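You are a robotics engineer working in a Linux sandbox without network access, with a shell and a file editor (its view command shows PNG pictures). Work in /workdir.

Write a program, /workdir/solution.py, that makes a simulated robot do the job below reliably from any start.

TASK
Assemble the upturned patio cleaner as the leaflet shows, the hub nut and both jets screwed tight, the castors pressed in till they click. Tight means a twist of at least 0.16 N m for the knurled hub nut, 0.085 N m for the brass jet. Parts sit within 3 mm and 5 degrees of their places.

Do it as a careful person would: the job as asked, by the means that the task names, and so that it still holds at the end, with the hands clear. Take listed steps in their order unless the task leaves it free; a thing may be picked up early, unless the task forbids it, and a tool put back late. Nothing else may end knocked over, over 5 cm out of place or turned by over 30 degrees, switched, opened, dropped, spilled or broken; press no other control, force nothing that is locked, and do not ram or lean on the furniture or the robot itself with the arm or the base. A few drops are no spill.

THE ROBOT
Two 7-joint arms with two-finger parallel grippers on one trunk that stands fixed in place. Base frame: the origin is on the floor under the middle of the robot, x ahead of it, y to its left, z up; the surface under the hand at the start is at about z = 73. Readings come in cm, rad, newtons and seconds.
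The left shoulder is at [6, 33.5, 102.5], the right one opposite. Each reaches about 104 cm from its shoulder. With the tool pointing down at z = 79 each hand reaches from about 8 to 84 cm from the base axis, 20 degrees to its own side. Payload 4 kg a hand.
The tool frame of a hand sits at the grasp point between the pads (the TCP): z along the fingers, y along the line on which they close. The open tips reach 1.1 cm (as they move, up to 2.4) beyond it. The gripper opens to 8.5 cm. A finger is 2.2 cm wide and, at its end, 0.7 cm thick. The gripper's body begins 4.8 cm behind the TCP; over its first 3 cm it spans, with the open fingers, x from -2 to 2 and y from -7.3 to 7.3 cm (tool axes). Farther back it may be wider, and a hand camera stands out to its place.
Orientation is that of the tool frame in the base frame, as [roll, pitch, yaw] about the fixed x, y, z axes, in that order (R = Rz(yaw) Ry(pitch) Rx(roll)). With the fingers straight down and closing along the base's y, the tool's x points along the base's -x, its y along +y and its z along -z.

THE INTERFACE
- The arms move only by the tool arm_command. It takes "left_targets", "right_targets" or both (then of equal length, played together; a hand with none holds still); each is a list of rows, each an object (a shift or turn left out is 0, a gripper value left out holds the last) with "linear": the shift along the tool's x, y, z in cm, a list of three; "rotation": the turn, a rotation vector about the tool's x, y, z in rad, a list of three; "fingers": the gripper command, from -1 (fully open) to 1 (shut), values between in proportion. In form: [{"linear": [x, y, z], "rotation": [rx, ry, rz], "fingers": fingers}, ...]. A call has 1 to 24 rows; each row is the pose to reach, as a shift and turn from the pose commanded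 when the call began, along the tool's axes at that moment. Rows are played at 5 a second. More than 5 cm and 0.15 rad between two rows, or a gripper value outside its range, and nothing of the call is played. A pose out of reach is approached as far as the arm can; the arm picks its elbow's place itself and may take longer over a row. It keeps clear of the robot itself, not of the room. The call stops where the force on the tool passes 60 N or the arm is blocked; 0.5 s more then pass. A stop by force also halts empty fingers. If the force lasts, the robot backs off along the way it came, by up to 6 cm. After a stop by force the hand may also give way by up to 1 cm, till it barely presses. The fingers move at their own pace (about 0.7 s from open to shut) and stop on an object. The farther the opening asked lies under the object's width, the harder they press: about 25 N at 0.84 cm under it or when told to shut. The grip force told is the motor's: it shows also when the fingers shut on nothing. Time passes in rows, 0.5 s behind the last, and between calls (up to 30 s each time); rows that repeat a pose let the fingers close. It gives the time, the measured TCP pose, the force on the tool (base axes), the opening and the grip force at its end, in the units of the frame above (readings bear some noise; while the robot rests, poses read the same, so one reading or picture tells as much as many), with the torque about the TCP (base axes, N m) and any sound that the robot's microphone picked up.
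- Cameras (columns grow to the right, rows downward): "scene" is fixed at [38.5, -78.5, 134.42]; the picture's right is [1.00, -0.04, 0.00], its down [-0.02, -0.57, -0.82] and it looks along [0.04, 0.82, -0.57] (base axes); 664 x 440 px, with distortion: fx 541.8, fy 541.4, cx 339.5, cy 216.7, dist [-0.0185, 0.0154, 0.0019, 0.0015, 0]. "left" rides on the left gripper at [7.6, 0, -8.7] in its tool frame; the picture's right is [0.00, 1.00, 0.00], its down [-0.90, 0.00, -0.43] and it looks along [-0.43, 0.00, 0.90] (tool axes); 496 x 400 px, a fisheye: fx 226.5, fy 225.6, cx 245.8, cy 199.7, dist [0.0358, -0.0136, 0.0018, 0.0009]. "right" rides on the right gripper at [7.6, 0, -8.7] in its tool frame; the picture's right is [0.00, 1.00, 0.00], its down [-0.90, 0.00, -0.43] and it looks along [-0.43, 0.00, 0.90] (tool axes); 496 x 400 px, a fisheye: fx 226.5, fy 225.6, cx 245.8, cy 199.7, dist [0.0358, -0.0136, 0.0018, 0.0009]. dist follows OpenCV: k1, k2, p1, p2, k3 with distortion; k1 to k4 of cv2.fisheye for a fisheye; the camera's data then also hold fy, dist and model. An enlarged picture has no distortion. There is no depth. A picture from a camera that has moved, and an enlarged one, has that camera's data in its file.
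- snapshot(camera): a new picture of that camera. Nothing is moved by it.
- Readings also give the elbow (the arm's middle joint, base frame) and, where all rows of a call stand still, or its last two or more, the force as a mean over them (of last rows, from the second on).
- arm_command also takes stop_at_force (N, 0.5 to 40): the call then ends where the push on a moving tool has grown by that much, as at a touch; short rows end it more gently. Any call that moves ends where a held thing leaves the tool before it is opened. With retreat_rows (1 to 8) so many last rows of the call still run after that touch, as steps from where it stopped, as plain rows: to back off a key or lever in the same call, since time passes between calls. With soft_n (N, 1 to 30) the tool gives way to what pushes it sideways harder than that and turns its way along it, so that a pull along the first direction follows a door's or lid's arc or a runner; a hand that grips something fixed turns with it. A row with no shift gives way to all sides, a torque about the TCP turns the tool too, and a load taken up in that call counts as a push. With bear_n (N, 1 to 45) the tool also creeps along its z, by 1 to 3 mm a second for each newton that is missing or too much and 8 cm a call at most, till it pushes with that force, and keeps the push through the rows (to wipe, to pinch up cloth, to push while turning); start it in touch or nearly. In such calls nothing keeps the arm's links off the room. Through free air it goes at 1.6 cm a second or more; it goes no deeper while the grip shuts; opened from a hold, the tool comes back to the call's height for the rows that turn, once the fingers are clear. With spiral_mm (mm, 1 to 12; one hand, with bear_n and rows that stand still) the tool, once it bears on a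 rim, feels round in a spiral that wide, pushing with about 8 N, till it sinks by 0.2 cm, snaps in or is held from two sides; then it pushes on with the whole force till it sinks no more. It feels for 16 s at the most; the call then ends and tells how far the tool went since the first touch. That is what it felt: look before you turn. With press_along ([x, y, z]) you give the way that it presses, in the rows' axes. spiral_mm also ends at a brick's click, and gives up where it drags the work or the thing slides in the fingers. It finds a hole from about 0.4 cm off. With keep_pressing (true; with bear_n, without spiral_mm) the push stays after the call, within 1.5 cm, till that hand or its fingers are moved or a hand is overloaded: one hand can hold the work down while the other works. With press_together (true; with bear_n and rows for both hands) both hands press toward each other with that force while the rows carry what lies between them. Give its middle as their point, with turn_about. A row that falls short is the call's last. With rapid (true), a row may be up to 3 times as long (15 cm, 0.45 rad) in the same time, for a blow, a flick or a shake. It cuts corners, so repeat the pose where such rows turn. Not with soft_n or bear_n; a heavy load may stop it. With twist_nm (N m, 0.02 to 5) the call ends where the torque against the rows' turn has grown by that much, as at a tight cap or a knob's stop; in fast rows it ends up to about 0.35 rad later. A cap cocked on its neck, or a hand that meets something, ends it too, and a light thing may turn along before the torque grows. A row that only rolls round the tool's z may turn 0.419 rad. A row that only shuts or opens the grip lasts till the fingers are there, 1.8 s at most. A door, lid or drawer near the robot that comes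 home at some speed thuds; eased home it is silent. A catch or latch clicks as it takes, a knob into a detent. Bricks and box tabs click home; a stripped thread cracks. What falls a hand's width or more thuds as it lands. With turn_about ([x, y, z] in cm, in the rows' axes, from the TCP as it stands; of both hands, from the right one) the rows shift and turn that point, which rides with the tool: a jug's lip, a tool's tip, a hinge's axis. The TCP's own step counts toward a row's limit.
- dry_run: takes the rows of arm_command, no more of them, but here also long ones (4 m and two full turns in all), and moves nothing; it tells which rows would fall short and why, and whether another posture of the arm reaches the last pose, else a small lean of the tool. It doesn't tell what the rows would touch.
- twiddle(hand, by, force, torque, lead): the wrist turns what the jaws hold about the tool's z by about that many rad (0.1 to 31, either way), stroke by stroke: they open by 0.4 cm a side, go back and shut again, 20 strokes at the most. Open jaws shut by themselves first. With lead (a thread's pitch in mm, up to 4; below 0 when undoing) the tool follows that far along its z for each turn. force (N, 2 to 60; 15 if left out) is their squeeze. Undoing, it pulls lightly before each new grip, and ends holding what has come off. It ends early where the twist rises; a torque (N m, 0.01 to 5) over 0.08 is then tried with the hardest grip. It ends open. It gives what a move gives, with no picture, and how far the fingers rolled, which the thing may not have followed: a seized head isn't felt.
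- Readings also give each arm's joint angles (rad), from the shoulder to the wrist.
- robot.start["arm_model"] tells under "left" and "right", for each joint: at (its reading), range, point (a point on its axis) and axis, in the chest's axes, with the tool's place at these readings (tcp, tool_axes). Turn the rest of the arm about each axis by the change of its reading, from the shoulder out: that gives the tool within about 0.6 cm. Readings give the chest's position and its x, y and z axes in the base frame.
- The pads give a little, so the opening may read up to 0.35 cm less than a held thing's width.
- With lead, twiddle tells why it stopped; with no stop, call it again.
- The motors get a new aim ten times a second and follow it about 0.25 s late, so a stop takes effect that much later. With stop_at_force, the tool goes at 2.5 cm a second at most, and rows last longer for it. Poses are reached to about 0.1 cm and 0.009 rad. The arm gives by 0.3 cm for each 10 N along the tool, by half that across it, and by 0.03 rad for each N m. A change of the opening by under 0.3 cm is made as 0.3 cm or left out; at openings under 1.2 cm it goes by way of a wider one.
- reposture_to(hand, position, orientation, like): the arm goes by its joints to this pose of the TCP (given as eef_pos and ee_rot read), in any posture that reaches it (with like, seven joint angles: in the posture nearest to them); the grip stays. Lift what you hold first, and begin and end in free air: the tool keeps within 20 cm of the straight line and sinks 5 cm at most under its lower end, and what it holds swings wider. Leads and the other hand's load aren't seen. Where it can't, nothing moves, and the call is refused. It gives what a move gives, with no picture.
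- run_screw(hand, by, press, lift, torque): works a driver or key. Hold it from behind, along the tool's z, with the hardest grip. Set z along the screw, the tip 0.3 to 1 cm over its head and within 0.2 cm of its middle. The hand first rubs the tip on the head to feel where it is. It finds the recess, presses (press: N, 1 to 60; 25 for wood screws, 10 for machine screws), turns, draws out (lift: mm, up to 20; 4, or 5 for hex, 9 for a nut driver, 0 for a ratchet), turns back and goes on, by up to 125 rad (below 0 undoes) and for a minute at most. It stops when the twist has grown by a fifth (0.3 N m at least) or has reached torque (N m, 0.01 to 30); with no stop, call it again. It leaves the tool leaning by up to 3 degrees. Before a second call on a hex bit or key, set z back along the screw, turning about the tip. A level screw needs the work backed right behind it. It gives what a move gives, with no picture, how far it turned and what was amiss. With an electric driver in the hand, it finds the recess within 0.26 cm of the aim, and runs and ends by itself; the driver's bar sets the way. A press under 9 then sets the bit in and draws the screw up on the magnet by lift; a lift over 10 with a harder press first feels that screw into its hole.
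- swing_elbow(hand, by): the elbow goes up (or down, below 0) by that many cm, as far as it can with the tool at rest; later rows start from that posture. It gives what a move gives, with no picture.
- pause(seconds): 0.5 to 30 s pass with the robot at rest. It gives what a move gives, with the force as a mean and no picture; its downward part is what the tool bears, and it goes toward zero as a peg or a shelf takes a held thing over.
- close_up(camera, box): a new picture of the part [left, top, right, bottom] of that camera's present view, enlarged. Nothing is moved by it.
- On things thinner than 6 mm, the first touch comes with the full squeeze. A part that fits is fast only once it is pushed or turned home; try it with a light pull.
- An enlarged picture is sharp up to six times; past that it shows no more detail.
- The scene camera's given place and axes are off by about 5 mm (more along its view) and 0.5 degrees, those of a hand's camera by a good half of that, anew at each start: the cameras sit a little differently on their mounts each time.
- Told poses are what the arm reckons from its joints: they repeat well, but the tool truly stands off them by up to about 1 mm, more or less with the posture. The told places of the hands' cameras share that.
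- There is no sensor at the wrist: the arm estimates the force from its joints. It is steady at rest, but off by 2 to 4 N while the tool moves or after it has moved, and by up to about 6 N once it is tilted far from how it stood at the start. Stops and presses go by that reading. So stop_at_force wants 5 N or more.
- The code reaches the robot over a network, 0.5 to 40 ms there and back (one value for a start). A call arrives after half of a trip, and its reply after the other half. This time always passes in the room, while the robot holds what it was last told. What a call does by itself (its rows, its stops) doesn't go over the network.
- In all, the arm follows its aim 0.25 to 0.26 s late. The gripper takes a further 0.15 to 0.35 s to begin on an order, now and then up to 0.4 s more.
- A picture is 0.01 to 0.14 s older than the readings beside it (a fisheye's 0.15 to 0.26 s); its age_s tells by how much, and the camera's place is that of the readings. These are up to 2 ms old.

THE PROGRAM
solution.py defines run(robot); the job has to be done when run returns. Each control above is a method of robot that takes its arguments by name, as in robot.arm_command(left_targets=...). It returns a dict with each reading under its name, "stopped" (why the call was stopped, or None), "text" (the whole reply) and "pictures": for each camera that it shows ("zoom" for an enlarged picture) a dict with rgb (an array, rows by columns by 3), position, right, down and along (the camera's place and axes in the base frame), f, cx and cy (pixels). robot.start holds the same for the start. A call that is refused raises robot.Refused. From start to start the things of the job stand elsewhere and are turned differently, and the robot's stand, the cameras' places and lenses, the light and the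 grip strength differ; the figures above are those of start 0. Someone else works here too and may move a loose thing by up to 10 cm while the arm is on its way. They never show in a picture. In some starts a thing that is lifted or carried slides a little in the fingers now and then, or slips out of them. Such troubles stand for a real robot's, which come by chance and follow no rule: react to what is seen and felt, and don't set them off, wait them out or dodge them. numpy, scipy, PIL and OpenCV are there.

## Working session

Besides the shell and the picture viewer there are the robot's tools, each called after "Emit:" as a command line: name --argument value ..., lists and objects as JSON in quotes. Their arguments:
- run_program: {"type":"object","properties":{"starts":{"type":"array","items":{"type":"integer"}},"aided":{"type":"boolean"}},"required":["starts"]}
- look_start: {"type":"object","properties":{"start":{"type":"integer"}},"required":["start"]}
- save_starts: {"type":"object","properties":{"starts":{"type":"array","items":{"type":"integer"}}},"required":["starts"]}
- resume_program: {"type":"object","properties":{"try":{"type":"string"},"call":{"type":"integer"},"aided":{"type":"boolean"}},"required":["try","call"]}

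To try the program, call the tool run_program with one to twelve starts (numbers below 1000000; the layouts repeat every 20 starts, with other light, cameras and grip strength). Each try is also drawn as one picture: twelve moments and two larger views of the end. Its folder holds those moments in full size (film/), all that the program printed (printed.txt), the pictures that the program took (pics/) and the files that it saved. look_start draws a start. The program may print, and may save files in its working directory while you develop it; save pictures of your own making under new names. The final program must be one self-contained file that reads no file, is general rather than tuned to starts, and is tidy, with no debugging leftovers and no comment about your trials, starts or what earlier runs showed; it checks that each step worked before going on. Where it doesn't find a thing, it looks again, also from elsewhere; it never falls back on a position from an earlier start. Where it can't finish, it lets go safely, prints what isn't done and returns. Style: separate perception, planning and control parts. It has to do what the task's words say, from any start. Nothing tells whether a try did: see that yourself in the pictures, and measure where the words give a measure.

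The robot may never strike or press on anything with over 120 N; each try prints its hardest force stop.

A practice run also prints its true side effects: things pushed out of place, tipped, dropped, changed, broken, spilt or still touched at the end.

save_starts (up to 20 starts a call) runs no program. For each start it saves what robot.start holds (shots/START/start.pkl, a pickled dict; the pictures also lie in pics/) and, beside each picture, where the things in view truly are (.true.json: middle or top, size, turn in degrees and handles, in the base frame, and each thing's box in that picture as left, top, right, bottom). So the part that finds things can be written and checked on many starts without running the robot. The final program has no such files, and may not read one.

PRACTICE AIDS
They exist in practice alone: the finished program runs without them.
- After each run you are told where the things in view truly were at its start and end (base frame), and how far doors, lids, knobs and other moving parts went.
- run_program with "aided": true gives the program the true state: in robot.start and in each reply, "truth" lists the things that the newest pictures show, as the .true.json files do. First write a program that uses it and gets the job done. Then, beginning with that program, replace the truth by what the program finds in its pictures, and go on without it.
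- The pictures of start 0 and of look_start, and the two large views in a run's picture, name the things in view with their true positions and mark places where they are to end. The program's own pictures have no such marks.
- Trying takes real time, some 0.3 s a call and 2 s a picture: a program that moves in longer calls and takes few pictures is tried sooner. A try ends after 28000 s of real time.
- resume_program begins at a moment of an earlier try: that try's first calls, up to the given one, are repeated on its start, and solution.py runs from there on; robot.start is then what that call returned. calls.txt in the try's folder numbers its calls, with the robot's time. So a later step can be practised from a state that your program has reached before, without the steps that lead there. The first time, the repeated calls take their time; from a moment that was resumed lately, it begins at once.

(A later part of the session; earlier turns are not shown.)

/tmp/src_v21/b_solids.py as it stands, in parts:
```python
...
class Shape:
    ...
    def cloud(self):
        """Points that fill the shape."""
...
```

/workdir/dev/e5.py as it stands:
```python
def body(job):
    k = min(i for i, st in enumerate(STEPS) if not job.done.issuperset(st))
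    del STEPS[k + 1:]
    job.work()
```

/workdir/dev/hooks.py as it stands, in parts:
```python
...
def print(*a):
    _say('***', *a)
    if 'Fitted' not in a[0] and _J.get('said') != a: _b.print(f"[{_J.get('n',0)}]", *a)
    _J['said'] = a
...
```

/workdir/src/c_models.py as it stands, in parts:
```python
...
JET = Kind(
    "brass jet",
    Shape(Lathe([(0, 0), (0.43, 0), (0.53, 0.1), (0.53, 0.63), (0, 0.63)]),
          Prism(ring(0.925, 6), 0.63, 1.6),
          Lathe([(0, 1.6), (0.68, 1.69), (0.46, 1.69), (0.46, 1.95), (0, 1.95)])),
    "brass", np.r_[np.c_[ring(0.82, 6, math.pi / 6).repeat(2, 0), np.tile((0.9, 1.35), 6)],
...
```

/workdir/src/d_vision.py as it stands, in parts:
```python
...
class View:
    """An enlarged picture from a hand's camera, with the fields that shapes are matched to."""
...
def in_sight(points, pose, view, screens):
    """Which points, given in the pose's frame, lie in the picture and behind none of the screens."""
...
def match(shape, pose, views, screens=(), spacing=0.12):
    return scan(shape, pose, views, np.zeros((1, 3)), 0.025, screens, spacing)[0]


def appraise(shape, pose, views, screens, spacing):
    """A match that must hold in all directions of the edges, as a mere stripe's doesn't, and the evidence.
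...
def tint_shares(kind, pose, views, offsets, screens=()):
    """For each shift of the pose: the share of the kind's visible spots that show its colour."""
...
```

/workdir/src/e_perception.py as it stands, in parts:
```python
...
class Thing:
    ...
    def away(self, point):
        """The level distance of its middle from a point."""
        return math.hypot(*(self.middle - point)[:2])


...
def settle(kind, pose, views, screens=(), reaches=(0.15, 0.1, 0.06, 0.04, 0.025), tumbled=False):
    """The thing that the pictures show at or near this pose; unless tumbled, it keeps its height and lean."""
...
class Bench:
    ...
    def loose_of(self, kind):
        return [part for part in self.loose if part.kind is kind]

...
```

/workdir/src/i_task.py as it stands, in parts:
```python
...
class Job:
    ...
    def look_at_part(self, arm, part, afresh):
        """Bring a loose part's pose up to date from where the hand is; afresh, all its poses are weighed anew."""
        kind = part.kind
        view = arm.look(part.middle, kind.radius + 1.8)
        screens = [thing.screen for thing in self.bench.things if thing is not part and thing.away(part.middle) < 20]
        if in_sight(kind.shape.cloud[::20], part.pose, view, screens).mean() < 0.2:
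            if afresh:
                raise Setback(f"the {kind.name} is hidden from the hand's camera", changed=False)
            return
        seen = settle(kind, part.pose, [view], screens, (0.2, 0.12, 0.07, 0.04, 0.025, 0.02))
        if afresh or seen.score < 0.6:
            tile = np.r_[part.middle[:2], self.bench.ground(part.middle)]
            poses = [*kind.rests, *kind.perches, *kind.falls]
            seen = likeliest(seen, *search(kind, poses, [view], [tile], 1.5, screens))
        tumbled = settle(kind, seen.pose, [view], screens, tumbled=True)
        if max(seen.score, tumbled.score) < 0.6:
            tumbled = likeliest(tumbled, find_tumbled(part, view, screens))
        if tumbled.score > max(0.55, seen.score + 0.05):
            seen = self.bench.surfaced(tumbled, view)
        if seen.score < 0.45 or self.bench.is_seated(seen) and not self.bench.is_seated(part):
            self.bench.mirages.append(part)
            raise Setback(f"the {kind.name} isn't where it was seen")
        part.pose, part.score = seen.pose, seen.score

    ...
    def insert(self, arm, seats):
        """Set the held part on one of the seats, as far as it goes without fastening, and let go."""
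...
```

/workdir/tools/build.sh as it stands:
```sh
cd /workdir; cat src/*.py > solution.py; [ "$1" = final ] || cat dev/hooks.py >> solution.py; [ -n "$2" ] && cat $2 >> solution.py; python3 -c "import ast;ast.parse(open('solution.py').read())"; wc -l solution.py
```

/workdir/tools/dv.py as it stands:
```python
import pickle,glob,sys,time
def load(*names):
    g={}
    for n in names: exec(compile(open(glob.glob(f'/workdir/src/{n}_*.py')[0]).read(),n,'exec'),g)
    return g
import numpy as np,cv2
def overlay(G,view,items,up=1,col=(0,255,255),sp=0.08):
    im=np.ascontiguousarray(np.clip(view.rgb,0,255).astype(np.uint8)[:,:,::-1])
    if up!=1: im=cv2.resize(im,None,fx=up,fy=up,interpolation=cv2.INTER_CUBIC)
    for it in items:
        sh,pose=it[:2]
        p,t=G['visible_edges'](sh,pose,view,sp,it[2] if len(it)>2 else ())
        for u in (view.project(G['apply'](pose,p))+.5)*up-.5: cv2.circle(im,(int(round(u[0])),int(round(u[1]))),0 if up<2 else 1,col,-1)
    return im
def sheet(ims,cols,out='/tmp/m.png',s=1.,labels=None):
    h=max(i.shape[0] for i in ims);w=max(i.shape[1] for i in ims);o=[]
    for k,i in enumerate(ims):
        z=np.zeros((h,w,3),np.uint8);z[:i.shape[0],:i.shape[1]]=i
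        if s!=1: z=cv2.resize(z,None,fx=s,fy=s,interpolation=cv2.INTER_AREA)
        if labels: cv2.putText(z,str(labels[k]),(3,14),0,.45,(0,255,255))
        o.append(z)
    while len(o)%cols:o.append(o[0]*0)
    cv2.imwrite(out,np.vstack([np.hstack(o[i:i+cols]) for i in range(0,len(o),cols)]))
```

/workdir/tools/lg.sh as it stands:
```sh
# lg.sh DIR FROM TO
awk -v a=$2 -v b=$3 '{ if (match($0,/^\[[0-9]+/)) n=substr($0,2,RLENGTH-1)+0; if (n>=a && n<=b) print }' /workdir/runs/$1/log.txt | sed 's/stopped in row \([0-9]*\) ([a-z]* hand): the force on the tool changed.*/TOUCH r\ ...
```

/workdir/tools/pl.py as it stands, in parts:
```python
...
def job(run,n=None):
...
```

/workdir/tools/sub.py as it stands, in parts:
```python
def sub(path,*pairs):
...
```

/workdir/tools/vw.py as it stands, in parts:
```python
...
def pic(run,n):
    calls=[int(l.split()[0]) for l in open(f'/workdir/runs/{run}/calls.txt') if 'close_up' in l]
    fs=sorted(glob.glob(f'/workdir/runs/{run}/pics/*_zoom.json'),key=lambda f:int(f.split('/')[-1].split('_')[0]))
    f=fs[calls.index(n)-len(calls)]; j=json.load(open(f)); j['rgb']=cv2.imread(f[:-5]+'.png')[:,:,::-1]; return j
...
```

```bash
cd /workdir; sh tools/lg.sh 031_start49 660 1100 200; cat /tmp/a.txt; ls runs/031_start49 | head -40; cat tools/mm.py
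```

```text
[665] CHOOSE brass jet [45.93 -5.68 74.12] right cost -3.96 w0.00 grasp 1.30 spare 0.0 pick tilt 17u camyaw 0 place tilt 17u camyaw 0 [46.78 -6.59 74.13] SLIDE [0.9 0. 0. ] False
[666] TRUE patio cleaner deck [46.4 -1.2 75.9] -94.0 tilt 0
[666] TRUE ball bearing [46.4 -1.1 74.8] -114.0 tilt 0
[666] TRUE seal collar [46.4 -1.2 75.9] 167.0 tilt 0
[666] TRUE spray bar [46.4 -1.2 76.9] 83.0 tilt 2
[666] TRUE knurled hub nut [46.4 -1.2 78.3] -11.0 tilt 0
[666] TRUE castor [ 43.1 -27.1 74. ] 70.0 tilt 92
[666] TRUE castor [ 51.7 -24.2 74. ] -95.0 tilt 92
[666] TRUE castor [ 65. -29.8 74. ] 125.0 tilt 92
[666] TRUE castor [ 57.5 -23.7 74. ] -132.0 tilt 92
[666] TRUE brass jet [47.4 6.6 77.7] -172.0 tilt 2
[666] TRUE brass jet [46. -5.7 74.2] 22.0 tilt 90
[669] part brass jet s0.48 lean 90 [45.93 -5.68 74.12] [0. 0. 0. 0. 0. 0.]
[669] *** Setback: the brass jet isn't where it was seen
[729] seat s0.60 [ 0.04 -0.01 0.1 -0.01 0. 0. ] deckz 73.06 | deck s0.70 [0.06 0.02 0. 0. ] play -3.0
[729] seat s0.65 [-0.02 0.11 0.05 -0.01 0. 0. ] deckz 73.01 | deck s0.70 [0.06 0.02 0. 0. ] play -3.0
[729] seat s0.61 [ 0.02 -0.06 0.06 -0. 0. -0. ] deckz 73.01 | deck s0.70 [0.06 0.02 0. 0. ] play -3.0
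[729] survey True votes 0.87 
 deck 46.3,-1.2,75.8 86 lean 0 s0.64 
 castor rack 47.0,-18.1,74.1 -180 lean 0 s0.90 
 brass jet 45.9,-5.7,74.1 -159 lean 90 s0.26
[729] CHOOSE brass jet [45.9 -5.66 74.11] left cost -3.56 w0.00 grasp 1.30 spare 0.0 pick tilt 17u camyaw 0 place tilt 17u camyaw 0 [46.76 -6.56 74.11] SLIDE [0.9 0. 0. ] False
[734] part brass jet s0.26 lean 90 [45.9 -5.66 74.11] [0. 0. 0. 0. 0. 0.]
[734] *** Setback: the brass jet isn't where it was seen
[794] seat s0.62 [ 0.02 -0.03 0.13 -0. 0.01 0. ] deckz 73.12 | deck s0.72 [ 0.02 -0.02 0.02 -0. ] play -3.0
[794] seat s0.71 [ 0.01 0.05 0.02 -0.02 -0.01 -0. ] deckz 73.01 | deck s0.72 [ 0.02 -0.02 0.02 -0. ] play -3.0
[794] seat s0.56 [-0.03 0.04 -0.05 -0.01 -0. 0. ] deckz 72.94 | deck s0.72 [ 0.02 -0.02 0.02 -0. ] play -3.0
[794] survey True votes 0.87 
 deck 46.3,-1.2,75.8 86 lean 0 s0.64 
 castor rack 47.0,-18.1,74.1 -180 lean 0 s0.90
[799] seat s0.80 [ 0.01 -0.05 -0.03 -0. 0. -0. ] deckz 72.92 | deck s0.67 [-0.01 0.04 -0.04 0. ] play -3.4
[799] stance brass jet [-0.04 -0. -0.23] lean 0.003 yaw 1 s0.00
[799] *** Setback: no brass jet is to be seen
[860] seat s0.66 [ 0. 0.1 0. -0.01 0.01 0.01] deckz 73.00 | deck s0.67 [-0.01 0.04 -0.04 0. ] play -3.4
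[860] seat s0.62 [-0.03 0. 0.03 0.01 0. 0. ] deckz 73.02 | deck s0.67 [-0.01 0.04 -0.04 0. ] play -3.4
[860] seat s0.71 [ 0. 0.02 -0.03 -0.02 -0.02 0. ] deckz 72.97 | deck s0.67 [-0.01 0.04 -0.04 0. ] play -3.4
[860] survey True votes 0.87 
 deck 46.4,-1.2,75.8 86 lean 0 s0.64 
 castor rack 47.0,-18.1,74.1 -180 lean 0 s0.90
[866] seat s0.84 [ 0.03 -0.05 -0.03 -0. 0. -0. ] deckz 72.94 | deck s0.69 [-0.06 0.02 -0.02 0. ] play -3.4
[866] stance brass jet [-0.04 0.01 -0.17] lean 0.008 yaw 2 s0.00
[866] *** Setback: no brass jet is to be seen
[927] seat s0.59 [ 0.01 -0.02 0.09 -0. 0. 0. ] deckz 73.04 | deck s0.69 [-0.06 0.02 -0.02 0. ] play -3.4
[927] seat s0.62 [-0.02 0.09 0.11 -0.02 0.01 0. ] deckz 73.05 | deck s0.69 [-0.06 0.02 -0.02 0. ] play -3.4
[927] seat s0.62 [ 0.04 -0.03 0.11 -0. -0. 0. ] deckz 73.05 | deck s0.69 [-0.06 0.02 -0.02 0. ] play -3.4
[927] survey True votes 0.87 
 deck 46.3,-1.1,75.8 86 lean 0 s0.64 
 castor rack 47.0,-18.1,74.1 -180 lean 0 s0.90
[932] seat s0.82 [ 0. 0.01 -0.01 -0. 0. -0.01] deckz 72.97 | deck s0.67 [0.03 0.04 0.04 0. ] play -3.4
[932] stance brass jet [ 0.04 -0.02 -0.26] lean 0.003 yaw -9 s0.00
[932] *** Setback: no brass jet is to be seen
[992] seat s0.64 [ 0.02 -0.02 0.11 -0. 0.01 0. ] deckz 73.09 | deck s0.67 [0.03 0.04 0.04 0. ] play -3.4
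[992] seat s0.67 [ 0. 0.04 0.04 -0.03 -0.02 -0. ] deckz 73.03 | deck s0.67 [0.03 0.04 0.04 0. ] play -3.4
[992] seat s0.56 [-0.03 0.03 -0.02 -0. -0. 0. ] deckz 72.96 | deck s0.67 [0.03 0.04 0.04 0. ] play -3.4
[992] survey True votes 0.87 
 deck 46.3,-1.2,75.8 86 lean 0 s0.65 
 castor rack 47.0,-18.1,74.1 -180 lean 0 s0.90
[997] seat s0.85 [ 0.01 0.02 -0. -0. 0. -0.01] deckz 72.97 | deck s0.68 [-0.04 0. -0. 0. ] play -3.4
[997] stance brass jet [ 0.04 0.02 -0.2 ] lean 0.014 yaw -9 s0.00
[997] *** Setback: no brass jet is to be seen
[1057] seat s0.66 [-0. 0.09 -0.02 -0.01 0.01 0.01] deckz 72.97 | deck s0.68 [-0.04 0. -0. 0. ] play -3.4
[1057] seat s0.60 [0. 0.01 0.03 0.01 0.01 0. ] deckz 73.01 | deck s0.68 [-0.04 0. -0. 0. ] play -3.4
[1057] seat s0.71 [ 0. 0. -0.04 -0.02 -0.02 0. ] deckz 72.95 | deck s0.68 [-0.04 0. -0. 0. ] play -3.4
[1057] survey True votes 0.87 
 deck 46.3,-1.2,75.8 86 lean 0 s0.64 
 castor rack 47.0,-18.1,74.1 -180 lean 0 s0.90
[1062] seat s0.81 [ 0.01 -0.07 0.01 -0. -0. -0. ] deckz 72.96 | deck s0.66 [ 0.05 -0.01 -0.04 0. ] play -3.4
[1062] stance brass jet [-0.02 0.04 -0.24] lean 0.008 yaw -4 s0.00
[1062] *** Setback: no brass jet is to be seen
027_start50:143 8 97s deck 0.80 bar 0.66 castor 0.72 castor 0.72 NEW[31.58 18.6  73.93] castor 0.69 castor 0.67 collar 0.66 bearing 0.71 NEW[47.87  8.53 75.55] nut 0.86 jet 0.59 jet 0.53 LOST [('ball bearing', array([32.25, 18.84, 74.6 ]), np.float64(0.55)), ('castor', array([48.46,  7.95, 78.85]), np.float64(0.48))]
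027_start50:210 8 85s deck 0.75 bar 0.60 collar 0.72 jet 0.57 jet 0.56 bearing 0.91 nut 0.73 castor 0.78 castor 0.74 castor 0.70 castor 0.66 LOST []
027_start50:282 8 68s deck 0.75 castor 0.73 bar 0.58 castor 0.68 castor 0.64 castor 0.63 NEW[63.12 12.36 73.89] collar 0.75 jet 0.58 jet 0.57 bearing 0.71 NEW[48.21  8.39 76.01] nut 0.63 LOST [('ball bearing', array([63.81, 12.23, 74.6 ]), np.float64(0.49)), ('castor', array([48.06,  7.73, 76.44]), np.float64(0.51))]
027_start47:425 8 66s deck 0.63 castor 0.72 castor 0.74 castor 0.71 castor 0.70 jet 0.74 LOST []
027_start45:65 8 42s deck 0.73 bar 0.64 bearing 0.79 castor 0.68 castor 0.66 collar 0.78 castor 0.63 jet 0.67 castor 0.49 nut 0.62 jet 0.57 LOST []
bench1057.pkl
bench729.pkl
bench794.pkl
bench860.pkl
bench927.pkl
bench992.pkl
calls.txt
film
film.png
log.txt
pics
printed.txt
solution.py
state1057.pkl
state665.pkl
state729.pkl
state794.pkl
state860.pkl
state927.pkl
state992.pkl
v0669_part.jpg
v0729_seat.jpg
v0734_part.jpg
v0794_seat.jpg
v0799_seat.jpg
v0799_stance.jpg
v0860_seat.jpg
v0866_seat.jpg
v0866_stance.jpg
v0927_seat.jpg
v0932_seat.jpg
v0932_stance.jpg
v0992_seat.jpg
v0997_seat.jpg
v0997_stance.jpg
v1057_seat.jpg
v1062_seat.jpg
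v1062_stance.jpg
import sys,cv2,glob,numpy as np
ims=[]
for a in sys.argv[1:]:
    run,n=a.split(':'); 
    for f in sorted(glob.glob(f'/workdir/runs/{run}/v{int(n):04d}_*.jpg')):
        im=cv2.imread(f); ims.append(cv2.resize(im,(400,round(400*im.shape[0]/im.shape[1]))))
h=max(i.shape[0] for i in ims); ims=[np.pad(i,((0,h-i.shape[0]),(0,0),(0,0))) for i in ims]
while len(ims)%4 and len(ims)>4: ims.append(ims[0]*0)
cv2.imwrite('/tmp/m.png',np.vstack([np.hstack(ims[i:i+4]) for i in range(0,len(ims),4)]))
```

```bash
cd /workdir; python3 tools/mm.py 031_start49:669 031_start49:734
```

```text
(no output)
```

View /tmp/m.png

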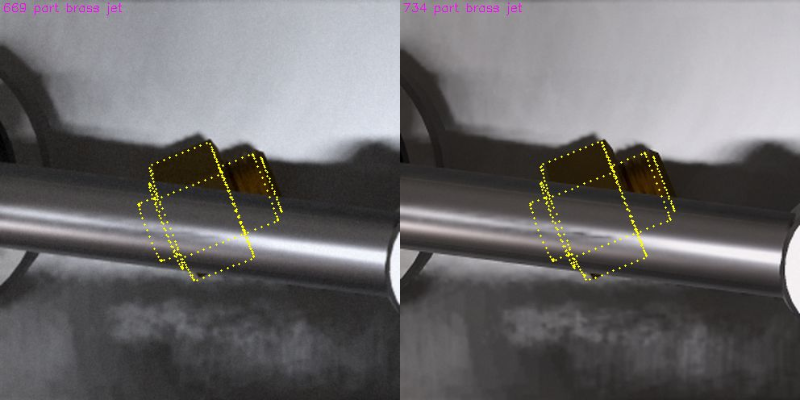

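```bash
cd /workdir; cat tools/pl.py tools/vw.py; sed -n 1,236p src/d_vision.py
```

```text
import sys,glob,pickle,types,time,math,numpy as np
sys.path.insert(0,'/workdir/tools')
np.set_printoptions(suppress=True,precision=2,linewidth=200)
M=types.ModuleType('sol'); sys.modules['sol']=M
for f in sorted(glob.glob('/workdir/src/*.py')): exec(compile(open(f).read(),f,'exec'),M.__dict__)
globals().update({k:v for k,v in M.__dict__.items() if not k.startswith('__')})
KINDS={k.name:k for k in M.__dict__.values() if isinstance(k,Kind) and k is not ROUND_OF_DECK}
def job(run,n=None):
    s=int(run.split('start')[1])%20
    fs=sorted(glob.glob(f'/workdir/runs/{run}/bench*.pkl'),key=lambda f:int(f.split('bench')[1][:-4]))
    f=fs[0] if n is None else min(fs,key=lambda f:abs(int(f.split('bench')[1][:-4])-n))
    d=pickle.load(open(f,'rb'))
    J=Job(types.SimpleNamespace(start=pickle.load(open(f'/workdir/shots/{s}/start.pkl','rb'))))
    b=J.bench; b.clutter=d['clutter'].astype(np.float32)
    for name,pose,score in d['things']:
        t=Thing(KINDS[name],pose,score)
        if name=='deck': b.deck=t
        elif name=='castor rack': b.rack=[t]
        elif score==1:
            seat=min((s for st in STEPS for s in st if s.kind is t.kind),key=lambda s:distance(b.home(s),pose))
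            b.fitted[seat]=inverse(b.home(seat))@pose; J.done.add(seat)
        else: b.loose.append(t)
    import cv2,os
    for a in J.arms:
        a.mount=d['mounts'][a.side]
        fs=sorted(glob.glob(f'/workdir/runs/{run}/pics/000_{a.side}.png'))
        if fs: a.gains=white_balance(cv2.imread(fs[0])[:,:,::-1])
        else: print('no start picture')
    return J
def tl(T): return f"tilt {math.degrees(math.acos(np.clip(-T[2,2],-1,1))):.0f}{'u' if T[2,0]>0 else 'd'} yaw {math.degrees(heading(T[:3,0])):.0f}"
import sys; sys.path.insert(0,'/workdir/tools')
from pl import *
import json,cv2
from dv import sheet
def pic(run,n):
    calls=[int(l.split()[0]) for l in open(f'/workdir/runs/{run}/calls.txt') if 'close_up' in l]
    fs=sorted(glob.glob(f'/workdir/runs/{run}/pics/*_zoom.json'),key=lambda f:int(f.split('/')[-1].split('_')[0]))
    f=fs[calls.index(n)-len(calls)]; j=json.load(open(f)); j['rgb']=cv2.imread(f[:-5]+'.png')[:,:,::-1]; return j
def draw(view,items,label='',sp=.08):
    im=np.ascontiguousarray(view.rgb[:,:,::-1]).copy()
    for k,(sh,pose) in enumerate(items):
        p,_=visible_edges(sh,pose,view,sp)
        for u in view.project(apply(pose,p)) if len(p) else (): cv2.circle(im,(int(round(u[0])),int(round(u[1]))),1,((0,255,255),(255,255,0),(255,0,255))[k%3],-1)
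    cv2.putText(im,label,(3,14),0,.5,(255,0,255),1); return im


# ======================================================================================
# Perception: matching shapes to pictures
# ======================================================================================

def camera_pose(picture):
    axes = np.c_[picture["right"], picture["down"], picture["along"]]
    return frame(picture["position"], Rotation.from_matrix(axes).as_matrix())


TABLE_HUE = np.array([-0.14, 0.0, -0.27])


def white_balance(rgb):
    """The gains that undo a camera's colour cast, from a picture that mostly shows the green table."""
    colours = cv2.blur(np.asarray(rgb, np.float32), (5, 5))[::4, ::4].reshape(-1, 3)
    colours = np.log(colours[(colours[:, 1] > 35) & (colours.max(1) < 245)] + 1)
    hues = colours - colours[:, 1:2]
    hue = np.median(hues[hues.sum(1) <= np.median(hues.sum(1))], 0)
    for _ in range(3):
        misses = np.linalg.norm(hues - hue, axis=1)
        hue = np.median(hues[misses <= np.percentile(misses, 30)], 0)
    return np.exp(TABLE_HUE - hue).astype(np.float32)


class View:
    """An enlarged picture from a hand's camera, with the fields that shapes are matched to."""

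    def __init__(self, picture, mount=None, covers=(), gains=1.0):
        self.rgb = np.asarray(picture["rgb"], np.uint8)
        self.gains = gains
        self.pose = camera_pose(picture) @ (np.eye(4) if mount is None else mount)
        self.focal = picture["f"]
        self.centre = np.array([picture["cx"], picture["cy"]])
        self.clear = np.zeros(self.rgb.shape[:2], np.uint8)
        self.clear[3:-3, 3:-3] = 1
        for corners in covers:
            self.paint(self.clear, corners, 0, 0.04)

    @property
    def eye(self):
        return self.pose[:3, 3]

    def project(self, points):
        local = apply(inverse(self.pose), points)
        return self.focal * local[..., :2] / np.maximum(local[..., 2:], 0.5) + self.centre

    def scale(self, pose, points):
        """Pixels for each centimetre at the middle of some points in a pose's frame."""
        return self.focal / max(np.dot(apply(pose, points.mean(0)) - self.eye, self.pose[:3, 2]), 1.0)

    def shows(self, points):
        return sample(self.clear, self.project(points)) > 0

    def paint(self, mask, points, value, border):
        """Fill the outline of some points, and a border in cm round it, in a mask of the picture."""
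        outline = cv2.convexHull(np.clip(self.project(points), -1e4, 1e4).round().astype(np.int32))
        cv2.fillConvexPoly(mask, outline, value)
        cv2.polylines(mask, [outline], True, value, max(1, round(2 * border * self.scale(np.eye(4), points))))

    def tints(self):
        """Masks of the colours that tell the things apart."""
        smooth = cv2.GaussianBlur(self.rgb.astype(np.float32), (0, 0), 1.0)
        balanced = smooth * self.gains
        balanced += np.clip((smooth - 225) / 20, 0, 1) * (balanced.max(2, keepdims=True) - balanced)
        red, green, blue = np.moveaxis(np.log(balanced + 12), 2, 0)
        warm, cool = red - green, blue - green
        table = (warm + cool < -0.16) & (warm > -0.27) & (warm < 0.03) & (cool > -0.39) & (cool < -0.09)
        if table.any():
            table &= green < np.percentile(green[table], 90) + 0.12
        brass = (cool < -0.42) & (warm > -0.1) & (warm < 0.65)
        masks = {"table": table,
                 "red": (warm > 0.25) & (cool > -0.2 - 0.1 * warm),
                 "blue": (cool > 0.18) & (warm < 0),
                 "brass": brass,
                 "gleam": brass | (smooth[..., :2].min(2) > 238),
                 "wood": (warm > 0.12) & (cool < -0.28),
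                 "bare": ~table & (abs(warm) < 0.25) & (abs(cool) < 0.25)}
        return {name: mask.astype(np.uint8) for name, mask in masks.items()}

    def field(self, blur):
        """The picture's edges, smeared over about this many pixels."""
        return smeared_edges(self, 0.8 * 1.3 ** max(0, round(math.log(blur / 0.8, 1.3))))


def sample(image, pixels):
    """The image's values between its pixels; zero outside it."""
    grid = np.asarray(pixels, np.float32).reshape(-1, 2)
    padded = np.concatenate([grid, np.zeros((-len(grid) % 1024, 2), np.float32)]).reshape(-1, 1024, 2)
    values = cv2.remap(image, padded, None, cv2.INTER_LINEAR)
    return values.reshape(-1, *image.shape[2:])[:len(grid)].reshape(*pixels.shape[:-1], *image.shape[2:])


@functools.lru_cache(32)
def smeared_edges(view, blur):
    return cv2.GaussianBlur(thin_edges(view), (0, 0), blur) * (2.5 * blur)


@functools.lru_cache(16)
def thin_edges(view):
    """Edges one pixel wide and of like weight, as vectors at twice the angle of their normals."""
    image = np.log(cv2.GaussianBlur(view.rgb.astype(np.float32), (0, 0), 0.9) + 25)
    across, downward = cv2.Scharr(image, -1, 1, 0) / 32, cv2.Scharr(image, -1, 0, 1) / 32
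    doubled = np.dstack([(across ** 2 - downward ** 2).mean(2), (2 * across * downward).mean(2)])
    energy = np.hypot(doubled[..., 0], doubled[..., 1])
    angle = 0.5 * np.arctan2(doubled[..., 1], doubled[..., 0])
    step = np.dstack([np.cos(angle), np.sin(angle)])
    grid = np.dstack(np.indices(energy.shape, np.float32)[::-1])
    ahead, behind = (cv2.remap(energy, grid + sign * step, None, cv2.INTER_LINEAR) for sign in (1, -1))
    crest = (energy >= ahead) & (energy > behind)
    floor = max(8 * np.median(energy), 0.012 ** 2)
    return (doubled * (crest / (energy + floor))[..., None]).astype(np.float32)


def in_sight(points, pose, view, screens):
    """Which points, given in the pose's frame, lie in the picture and behind none of the screens."""
    kept = view.shows(apply(pose, points))
    for shape, place in screens:
        if kept.any():
            back = inverse(place)
            kept[kept] = ~shape.hides(apply(back @ pose, points[kept]), apply(back, view.eye))
    return kept


def visible_edges(shape, pose, view, spacing, screens=()):
    """The shape's edge points and directions, in its own frame, that the view can show."""
    points, tangents = shape.edges(apply(inverse(pose), view.eye), spacing)
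    kept = in_sight(points, pose, view, [(shape, pose), *screens])
    return points[kept], tangents[kept]


def image_edges(view, pose, points, tangents):
    """Pixels, normals and doubled normals of edge points, and how much of their length shows."""
    pixels = view.project(apply(pose, points))
    along = (view.project(apply(pose, points + 0.01 * tangents)) - pixels) * 100
    weight = np.minimum(np.linalg.norm(along, axis=1) / view.scale(pose, points), 1.0)
    normal = unit(along)[:, ::-1] * (1, -1)
    return pixels, normal, np.c_[normal[:, 0] ** 2 - normal[:, 1] ** 2, 2 * normal.prod(1)], weight


def edge_offsets(view, pose, points, tangents, reach):
    """For each edge point: how far the picture's edges draw it, in pixels, and how strongly."""
    pixels, normal, doubled, weight = image_edges(view, pose, points, tangents)
    reach = max(reach * view.scale(pose, points), 1.0)
    offsets = np.linspace(-2.5, 2.5, 17) * reach
    found = sample(view.field(reach / 4), pixels[:, None] + offsets[:, None] * normal[:, None])
    pull = np.maximum((found * doubled[:, None]).sum(2), 0) ** 2 * np.exp(-0.5 * (offsets / reach) ** 2)
    total = pull.sum(1)
    return normal, pull @ offsets / (total + 1e-6), weight * total / (total + 0.5)


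def edge_equations(view, pose, points, tangents, reach):
    """Weighted rows that tie a small step of the pose to the offsets seen, in cm."""
    normal, offsets, weight = edge_offsets(view, pose, points, tangents, reach)
    world = apply(pose, points)
    local = apply(inverse(view.pose), world)
    slope = np.c_[normal, -(normal * local[:, :2]).sum(1) / local[:, 2]] @ view.pose[:3, :3].T
    root = np.sqrt(weight)
    return (np.c_[slope, np.cross(world - pose[:3, 3], slope)] * root[:, None],
            offsets * local[:, 2] / view.focal * root)


def edge_marks(shape, pose, views, offsets, blur, screens, spacing):
    """How well the pictures show each visible edge point at each shift of the pose, with weights and directions."""
    parts = [(np.zeros((0, len(offsets))), np.zeros(0), np.zeros((0, 2)))]
    for view in views:
        points, tangents = visible_edges(shape, pose, view, spacing, screens)
        if len(points):
            _, _, doubled, weight = image_edges(view, pose, points, tangents)
            field = view.field(max(1.0, blur * view.scale(pose, points)))
            seen = sample(field, view.project(apply(pose, points) + offsets[:, None]))
            parts.append((np.clip((seen * doubled).sum(2), -0.2, 0.8).T / 0.8, weight, doubled))
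    return map(np.concatenate, zip(*parts))


def scan(shape, pose, views, offsets, blur, screens=(), spacing=0.12):
    """For each shift of the pose: the share of the visible edges that the pictures show in their places."""
    marks, weights, _ = edge_marks(shape, pose, views, offsets, blur, screens, spacing)
    return weights @ marks / (weights.sum() + 0.6 / spacing)


def match(shape, pose, views, screens=(), spacing=0.12):
    return scan(shape, pose, views, np.zeros((1, 3)), 0.025, screens, spacing)[0]


def appraise(shape, pose, views, screens, spacing):
    """A match that must hold in all directions of the edges, as a mere stripe's doesn't, and the evidence.

    The evidence is the length by which the edges shown outweigh those missing; it decides between rival poses.
    """
    marks, weights, doubled = edge_marks(shape, pose, views, np.zeros((1, 3)), 0.025, screens, spacing)
    ways = np.vstack([weights, weights * (1 + ring(1, 8) @ doubled.T) ** 2])
    overall, *by_direction = ways @ marks[:, 0] / (ways.sum(1) + 0.6 / spacing)
    return min(overall, 1.6 * min(by_direction)), spacing * weights @ (marks[:, 0] - 0.35) / max(len(views), 1)


def tint_shares(kind, pose, views, offsets, screens=()):
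    """For each shift of the pose: the share of the kind's visible spots that show its colour."""
    found, total = np.zeros(len(offsets)), 0
    for view in views:
        points = apply(pose, kind.spots[in_sight(kind.spots, pose, view, [(kind.shape, pose), *screens])])
        if len(points):
            found += sample(view.tints[kind.tint], view.project(points + offsets[:, None])).sum(1)
            total += len(points)
    return found / max(total, 1)


def refine(shape, pose, views, stiffness, reaches, screens=(), spacing=0.12, anchor=None, pivot=(0, 0, 0)):
    """Draw the pose to the pictures' edges. Stiffness (6 x 6, about the pivot) holds it to the anchor."""
    anchor = (pose if anchor is None else anchor) @ shift(*pivot)
    for reach in reaches:
        seen = [(view, *visible_edges(shape, pose, view, spacing, screens)) for view in views]
        seen = [(view, points - pivot, tangents) for view, points, tangents in seen if len(points)]
        pose = pose @ shift(*pivot)
        for _ in range(6 if seen else 0):
            rows, offsets = (np.concatenate(part) for part in
                             zip(*(edge_equations(view, pose, *edges, reach) for view, *edges in seen)))
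            trust = 1 / (4 * reach) ** 2
            step = np.linalg.solve(trust * rows.T @ rows + stiffness,
                                   trust * rows.T @ offsets - stiffness @ difference(pose, anchor))
            pose = nudged(pose, 1.3 * step)
        pose = pose @ inverse(shift(*pivot))
    return pose


def held_to(position, angles, axes=None):
    """The stiffness for these doubts of position and angle along the given axes."""
    stiffness = np.diag(1 / np.r_[position, angles] ** 2)
    if axes is None:
        return stiffness
    both = np.kron(np.eye(2), axes[:3, :3])
    return both @ stiffness @ both.T
```

```bash
cd /workdir; cat > /tmp/t1.py <<'E'
import sys; sys.path.insert(0,'/workdir/tools')
from vw import *
for n,b in ((669,665),(734,729)):
    J=job('027_start49',665) if b==665 else job('031_start49',729)
    part=J.bench.loose_of(JET)[0]
    arm=J.arms[1 if n==669 else 0]
    v=View(pic('031_start49',n),arm.mount,[],arm.gains)
    screens=[t.screen for t in J.bench.things if t is not part and t.away(part.middle)<20]
    print(in_sight(JET.shape.cloud[::20],part.pose,v,screens).mean())
    s=settle(JET,part.pose,[v],screens,(0.2,0.12,0.07,0.04,0.025,0.02))
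    print(s.score,s.evidence,s.middle,appraise(JET.shape,s.pose,[v],screens,.05),match(JET.shape,s.pose,[v],screens,.05),tint_shares(JET,s.pose,[v],np.zeros((1,3)),screens))
E
python3 /tmp/t1.py
```

```text
0.3090909090909091
0.33554585912887624 1.1625169266588207 [45.98 -5.73 74.13] (np.float64(0.508362602662677), np.float64(1.767823118455788)) 0.5083626026626769 [0.33]
no start picture
no start picture
0.3090909090909091
0.39593486274208695 1.675165926565696 [45.94 -5.75 74.11] (np.float64(0.594326993586696), np.float64(2.490716134087041)) 0.5943269935866959 [0.33]
```

```bash
cd /workdir; cat tools/sub.py; python3 - <<'E'
import sys; sys.path.insert(0,'/workdir/tools')
from sub import sub
sub('i', '''        if in_sight(kind.shape.cloud[::20], part.pose, view, screens).mean() < 0.2:
''','''        shown = in_sight(kind.shape.cloud[::20], part.pose, view, screens).mean()
        if shown < 0.2:
''','''0.025, 0.02))
        if afresh or''','''0.025, 0.02))
        if shown < 0.5 and seen.score > 0.25:
            part.pose = seen.pose
            return
        if afresh or''')
E
python3 tools/res.py 027_start49 665 dev/e5.py
```

```text
def sub(path,*pairs):
    import glob
    path=glob.glob(f'/workdir/src/{path}_*.py')[0] if len(path)==1 else path
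    s=open(path).read()
    for a,b in zip(pairs[::2],pairs[1::2]):
        assert s.count(a)==1,(s.count(a),a)
        s=s.replace(a,b)
    open(path,'w').write(s)
2601 solution.py
```

Emit:
resume_program --try "027_start49" --call 665 --aided true

```text
start 49: the program ran to its end; ended at 1743 s after 476 calls; force stops 0; side effects: none; picture: runs/032_start49/film.png
truly, at the start (base frame, cm): patio cleaner deck middle [46.4, -1.0, 75.9], turned -94.0 degrees; ball bearing middle [29.0, -15.2, 73.6], turned -141.0 degrees; seal collar middle [58.6, 22.6, 73.4], turned -157.0 degrees; spray bar middle [50.1, 14.8, 73.6], turned 7.0 degrees; knurled hub nut middle [32.1, 22.1, 73.7], turned 1.0 degrees; castor middle [43.1, -27.1, 74.0], turned 70.0 degrees; castor middle [51.7, -24.2, 74.0], turned -95.0 degrees; castor middle [65.0, -29.8, 74.0], turned 125.0 degrees; castor middle [57.5, -23.7, 74.0], turned -132.0 degrees; brass jet middle [28.3, 5.1, 73.8], turned 20.0 degrees; brass jet middle [61.2, 2.2, 73.8], turned 111.0 degrees; cup seal middle [49.8, -33.8, 73.4], turned -90.0 degrees; hollow dowel middle [56.5, -34.0, 73.6], turned -90.0 degrees; cup seal middle [42.9, -34.1, 73.4], turned -90.0 degrees; grease tin middle [53.5, 32.3, 73.8], turned -75.0 degrees; cup seal middle [36.8, -33.6, 73.4], turned -90.0 degrees
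truly, at the end (base frame, cm): patio cleaner deck middle [46.4, -1.2, 75.9], turned -94.0 degrees; ball bearing middle [46.4, -1.1, 74.8], turned -114.0 degrees; seal collar middle [46.4, -1.2, 75.9], turned 167.0 degrees; spray bar middle [46.4, -1.2, 76.9], turned 83.0 degrees; knurled hub nut middle [46.4, -1.2, 78.3], turned -11.0 degrees; castor middle [43.1, -27.1, 74.0], turned 70.0 degrees; castor middle [51.7, -24.2, 74.0], turned -95.0 degrees; castor middle [65.0, -29.8, 74.0], turned 125.0 degrees; castor middle [57.5, -23.7, 74.0], turned -132.0 degrees; brass jet middle [47.4, 6.6, 77.7], turned -172.0 degrees; brass jet middle [47.2, -5.8, 74.2], turned 0.0 degrees; leaflet middle [79.0, -0.4, 86.3], turned -100.0 degrees; cup seal middle [49.8, -33.8, 73.4], turned -90.0 degrees; brown mailer front wall middle [31.3, 51.5, 73.1], turned to 0.0 degrees (shut 90.0, open 0.0); hollow dowel middle [56.5, -34.0, 73.6], turned -90.0 degrees; brown mailer middle [38.7, 51.5, 73.1], turned -90.0 degrees
truly, parts that move: brown mailer front wall turns from 90 (shut) to 0 (open) degrees: 0 at the start, 0 to 0 on the way, 0 at the end; brown mailer right front ear turns from 90 (shut) to 0 (open) degrees: -0 at the start, -0 to -0 on the way, -0 at the end; brown mailer left front ear turns from 90 (shut) to 0 (open) degrees: -0 at the start, -0 to -0 on the way, -0 at the end; brown mailer right outer wall turns from 90 (shut) to 0 (open) degrees: -0 at the start, -0 to -0 on the way, -0 at the end; brown mailer right inner wall turns from 90 (shut) to 0 (open) degrees: -0 at the start, -0 to -0 on the way, -0 at the end; brown mailer right wall top turns from 90 (shut) to 0 (open) degrees: -0 at the start, -0 to -0 on the way, -0 at the end; brown mailer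 right back ear turns from 90 (shut) to 0 (open) degrees: 0 at the start, 0 to 0 on the way, 0 at the end; brown mailer right lid wing turns from 90 (shut) to 0 (open) degrees: 0 at the start, 0 to 0 on the way, 0 at the end
[691] Setback: the brass jet isn't where it was seen
[757] Setback: no brass jet is to be seen
[833] Setback: the brass jet isn't where it was seen
[978] Setback: no brass jet is to be seen
[1058] Setback: the brass jet isn't where it was seen
```

```bash
cd /workdir; sh tools/lg.sh 032_start49 660 1100 200 | grep -v "seat s0" | head -50; ls runs/032_start49/*part.jpg
```

```text
[665] CHOOSE brass jet [45.93 -5.68 74.12] right cost -3.96 w0.00 grasp 1.30 spare 0.0 pick tilt 17u camyaw 0 place tilt 17u camyaw 0 [46.78 -6.59 74.13] SLIDE [0.9 0. 0. ] False
[666] TRUE patio cleaner deck [46.4 -1.2 75.9] -94.0 tilt 0
[666] TRUE ball bearing [46.4 -1.1 74.8] -114.0 tilt 0
[666] TRUE seal collar [46.4 -1.2 75.9] 167.0 tilt 0
[666] TRUE spray bar [46.4 -1.2 76.9] 83.0 tilt 2
[666] TRUE knurled hub nut [46.4 -1.2 78.3] -11.0 tilt 0
[666] TRUE castor [ 43.1 -27.1 74. ] 70.0 tilt 92
[666] TRUE castor [ 51.7 -24.2 74. ] -95.0 tilt 92
[666] TRUE castor [ 65. -29.8 74. ] 125.0 tilt 92
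[666] TRUE castor [ 57.5 -23.7 74. ] -132.0 tilt 92
[666] TRUE brass jet [47.4 6.6 77.7] -172.0 tilt 2
[666] TRUE brass jet [46. -5.7 74.2] 22.0 tilt 90
[669] part brass jet s0.48 lean 90 [45.99 -5.73 74.13] [ 0.06 -0.05 0. -0. -0. 0.01]
[673] TRUE brass jet [46.8 -5.8 74.2] 18.0 tilt 90
[675] CHOOSE brass jet [46.79 -5.73 74.13] right cost -12.31 w0.00 grasp 0.58 spare 0.0 pick tilt 0d camyaw -22 place tilt 0d camyaw -22 [50.36 -6.63 74.13] SLIDE [3.2 0. 0. ] True
[680] part brass jet s0.56 lean 90 [46.68 -5.73 74.13] [-0.11 -0.01 0. -0. 0. -0.06]
[684] {'bear_n': 8.0} [50.95, -6.1, 75.78] F [-6.8, -2.6, 8.3] gap 0.0 
[685] CHOOSE brass jet [49.88 -5.73 74.13] right cost 3.43 w2.02 grasp 0.86 spare 1.4 pick tilt 0d camyaw -45 place tilt 0d camyaw -64 [63. 3.02 73.8 ] STOPOVER
[691] part brass jet s0.56 lean 90 [49.88 -5.73 74.13] [0. 0. 0. 0. 0. 0.]
[691] *** Setback: the brass jet isn't where it was seen
[751] survey True votes 0.87 
 deck 46.3,-1.1,75.8 86 lean 0 s0.64 
 castor rack 47.0,-18.1,74.1 -180 lean 0 s0.90
[757] stance brass jet [ 0.05 -0. -0.18] lean 0.020 yaw -5 s0.00
[757] *** Setback: no brass jet is to be seen
[818] survey True votes 0.87 
 deck 46.3,-1.2,75.8 86 lean 0 s0.65 
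 castor rack 47.0,-18.1,74.1 -180 lean 0 s0.90 
 brass jet 46.7,-5.8,74.2 -158 lean 90 s0.48
[818] CHOOSE brass jet [46.71 -5.78 74.15] right cost -13.13 w0.00 grasp 0.64 spare 0.0 pick tilt 0d camyaw -0 place tilt 0d camyaw -0 [50.28 -6.69 74.15] SLIDE [3.2 0. 0. ] True
[822] part brass jet s0.66 lean 90 [46.78 -5.68 74.15] [ 0.07 0.1 -0. -0. -0. 0. ]
[826] {'bear_n': 8.0} [50.95, -5.75, 75.81] F [-8.1, -2.8, 8.5] gap 0.0 
[827] CHOOSE brass jet [49.98 -5.68 74.15] right cost 3.64 w2.04 grasp 1.08 spare 1.4 pick tilt 0d camyaw -30 place tilt 0d camyaw -52 [63. 3.02 73.8 ] STOPOVER
[833] part brass jet s0.66 lean 90 [49.98 -5.68 74.15] [0. 0. 0. 0. 0. 0.]
[833] *** Setback: the brass jet isn't where it was seen
[893] survey True votes 0.87 
 deck 46.3,-1.2,75.8 86 lean 0 s0.65 
 castor rack 47.0,-18.1,74.1 -180 lean 0 s0.90 
 brass jet 47.0,-5.6,74.1 -177 lean 90 s0.38
[893] CHOOSE brass jet [46.95 -5.64 74.12] right cost -6.53 w0.00 grasp 0.54 spare 0.0 pick tilt 0d camyaw 22 place tilt 0d camyaw 22 [50.2 -6.61 74.12] SLIDE [3.2 0. 0. ] True
[900] part brass jet s0.49 lean 90 [47. -5.64 74.12] [ 0.04 -0. 0. -0. 0. 0.02]
[904] TRUE brass jet [47.1 -5.6 74.2] -178.0 tilt 90
[904] {'bear_n': 8.0} [51.25, -5.47, 75.81] F [-7.8, -3.6, 9.0] gap 0.0 
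[905] CHOOSE brass jet [50.2 -5.64 74.12] right cost 3.46 w2.11 grasp 1.02 spare 1.4 pick tilt 0u camyaw 150 place tilt 0d camyaw 146 [63. 3.02 73.8 ] STOPOVER
[912] part brass jet s0.49 lean 90 [50.2 -5.64 74.12] [0. 0. 0. 0. 0. 0.]
[912] *** Setback: the brass jet isn't where it was seen
[972] survey True votes 0.87 
 deck 46.3,-1.1,75.8 86 lean 0 s0.67 
 castor rack 47.0,-18.1,74.1 -180 lean 0 s0.90
[978] stance brass jet [-0.04 0.02 -0.17] lean 0.008 yaw 2 s0.00
runs/032_start49/v0669_part.jpg
runs/032_start49/v0680_part.jpg
runs/032_start49/v0691_part.jpg
runs/032_start49/v0822_part.jpg
runs/032_start49/v0833_part.jpg
runs/032_start49/v0900_part.jpg
runs/032_start49/v0912_part.jpg
runs/032_start49/v1043_part.jpg
runs/032_start49/v1047_part.jpg
runs/032_start49/v1058_part.jpg
runs/032_start49/v1125_part.jpg
runs/032_start49/v1129_part.jpg
runs/032_start49/v1141_part.jpg
```

```bash
cd /workdir; grep -n "^6[78][0-9] " runs/032_start49/calls.txt | cut -c1-200; grep -n "def tip_depth" -A6 src/*.py; grep -n "DECK_FLOOR =" src/*.py; python3 tools/mm.py 032_start49:680 032_start49:691 032_start49:822 032_start49:900; sh tools/lg.sh 024_start32 0 2000 | grep -i -A6 slide | head -40
```

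```text
670:670 1134.7 s arm_command
671:671 1138.4 s arm_command
672:672 1140.5 s arm_command
673:673 1142.4 s arm_command
674:674 1143.7 s arm_command
675:675 1145.4 s arm_command
676:676 1148.3 s reposture_to
677:677 1150.2 s arm_command
678:678 1151.2 s pause
679:679 1151.2 s close_up
680:680 1151.6 s close_up
681:681 1156.7 s arm_command
682:682 1160.4 s arm_command
683:683 1162.5 s arm_command
684:684 1167.8 s arm_command
685:685 1169.5 s arm_command
686:686 1172.0 s arm_command
687:687 1174.0 s reposture_to
688:688 1175.7 s arm_command
689:689 1176.7 s pause
src/c_models.py:205:def tip_depth(gap):
src/c_models.py-206-    """How far the finger tips reach beyond the tool's origin at this opening."""
src/c_models.py-207-    return float(np.interp(gap, (0, 1.05, 2.1, 3.25, 4.25, 5.9, 8.5), (2.38, 2.41, 2.4, 2.3, 2.2, 1.88, 1.1)))
src/c_models.py-208-
src/c_models.py-209-
src/c_models.py-210-def finger_boxes(gap):
src/c_models.py-211-    """Boxes, in the tool's frame, round both fingers' pads, backs, knuckles and links."""
src/c_models.py:8:DECK_FLOOR = 0.35
```

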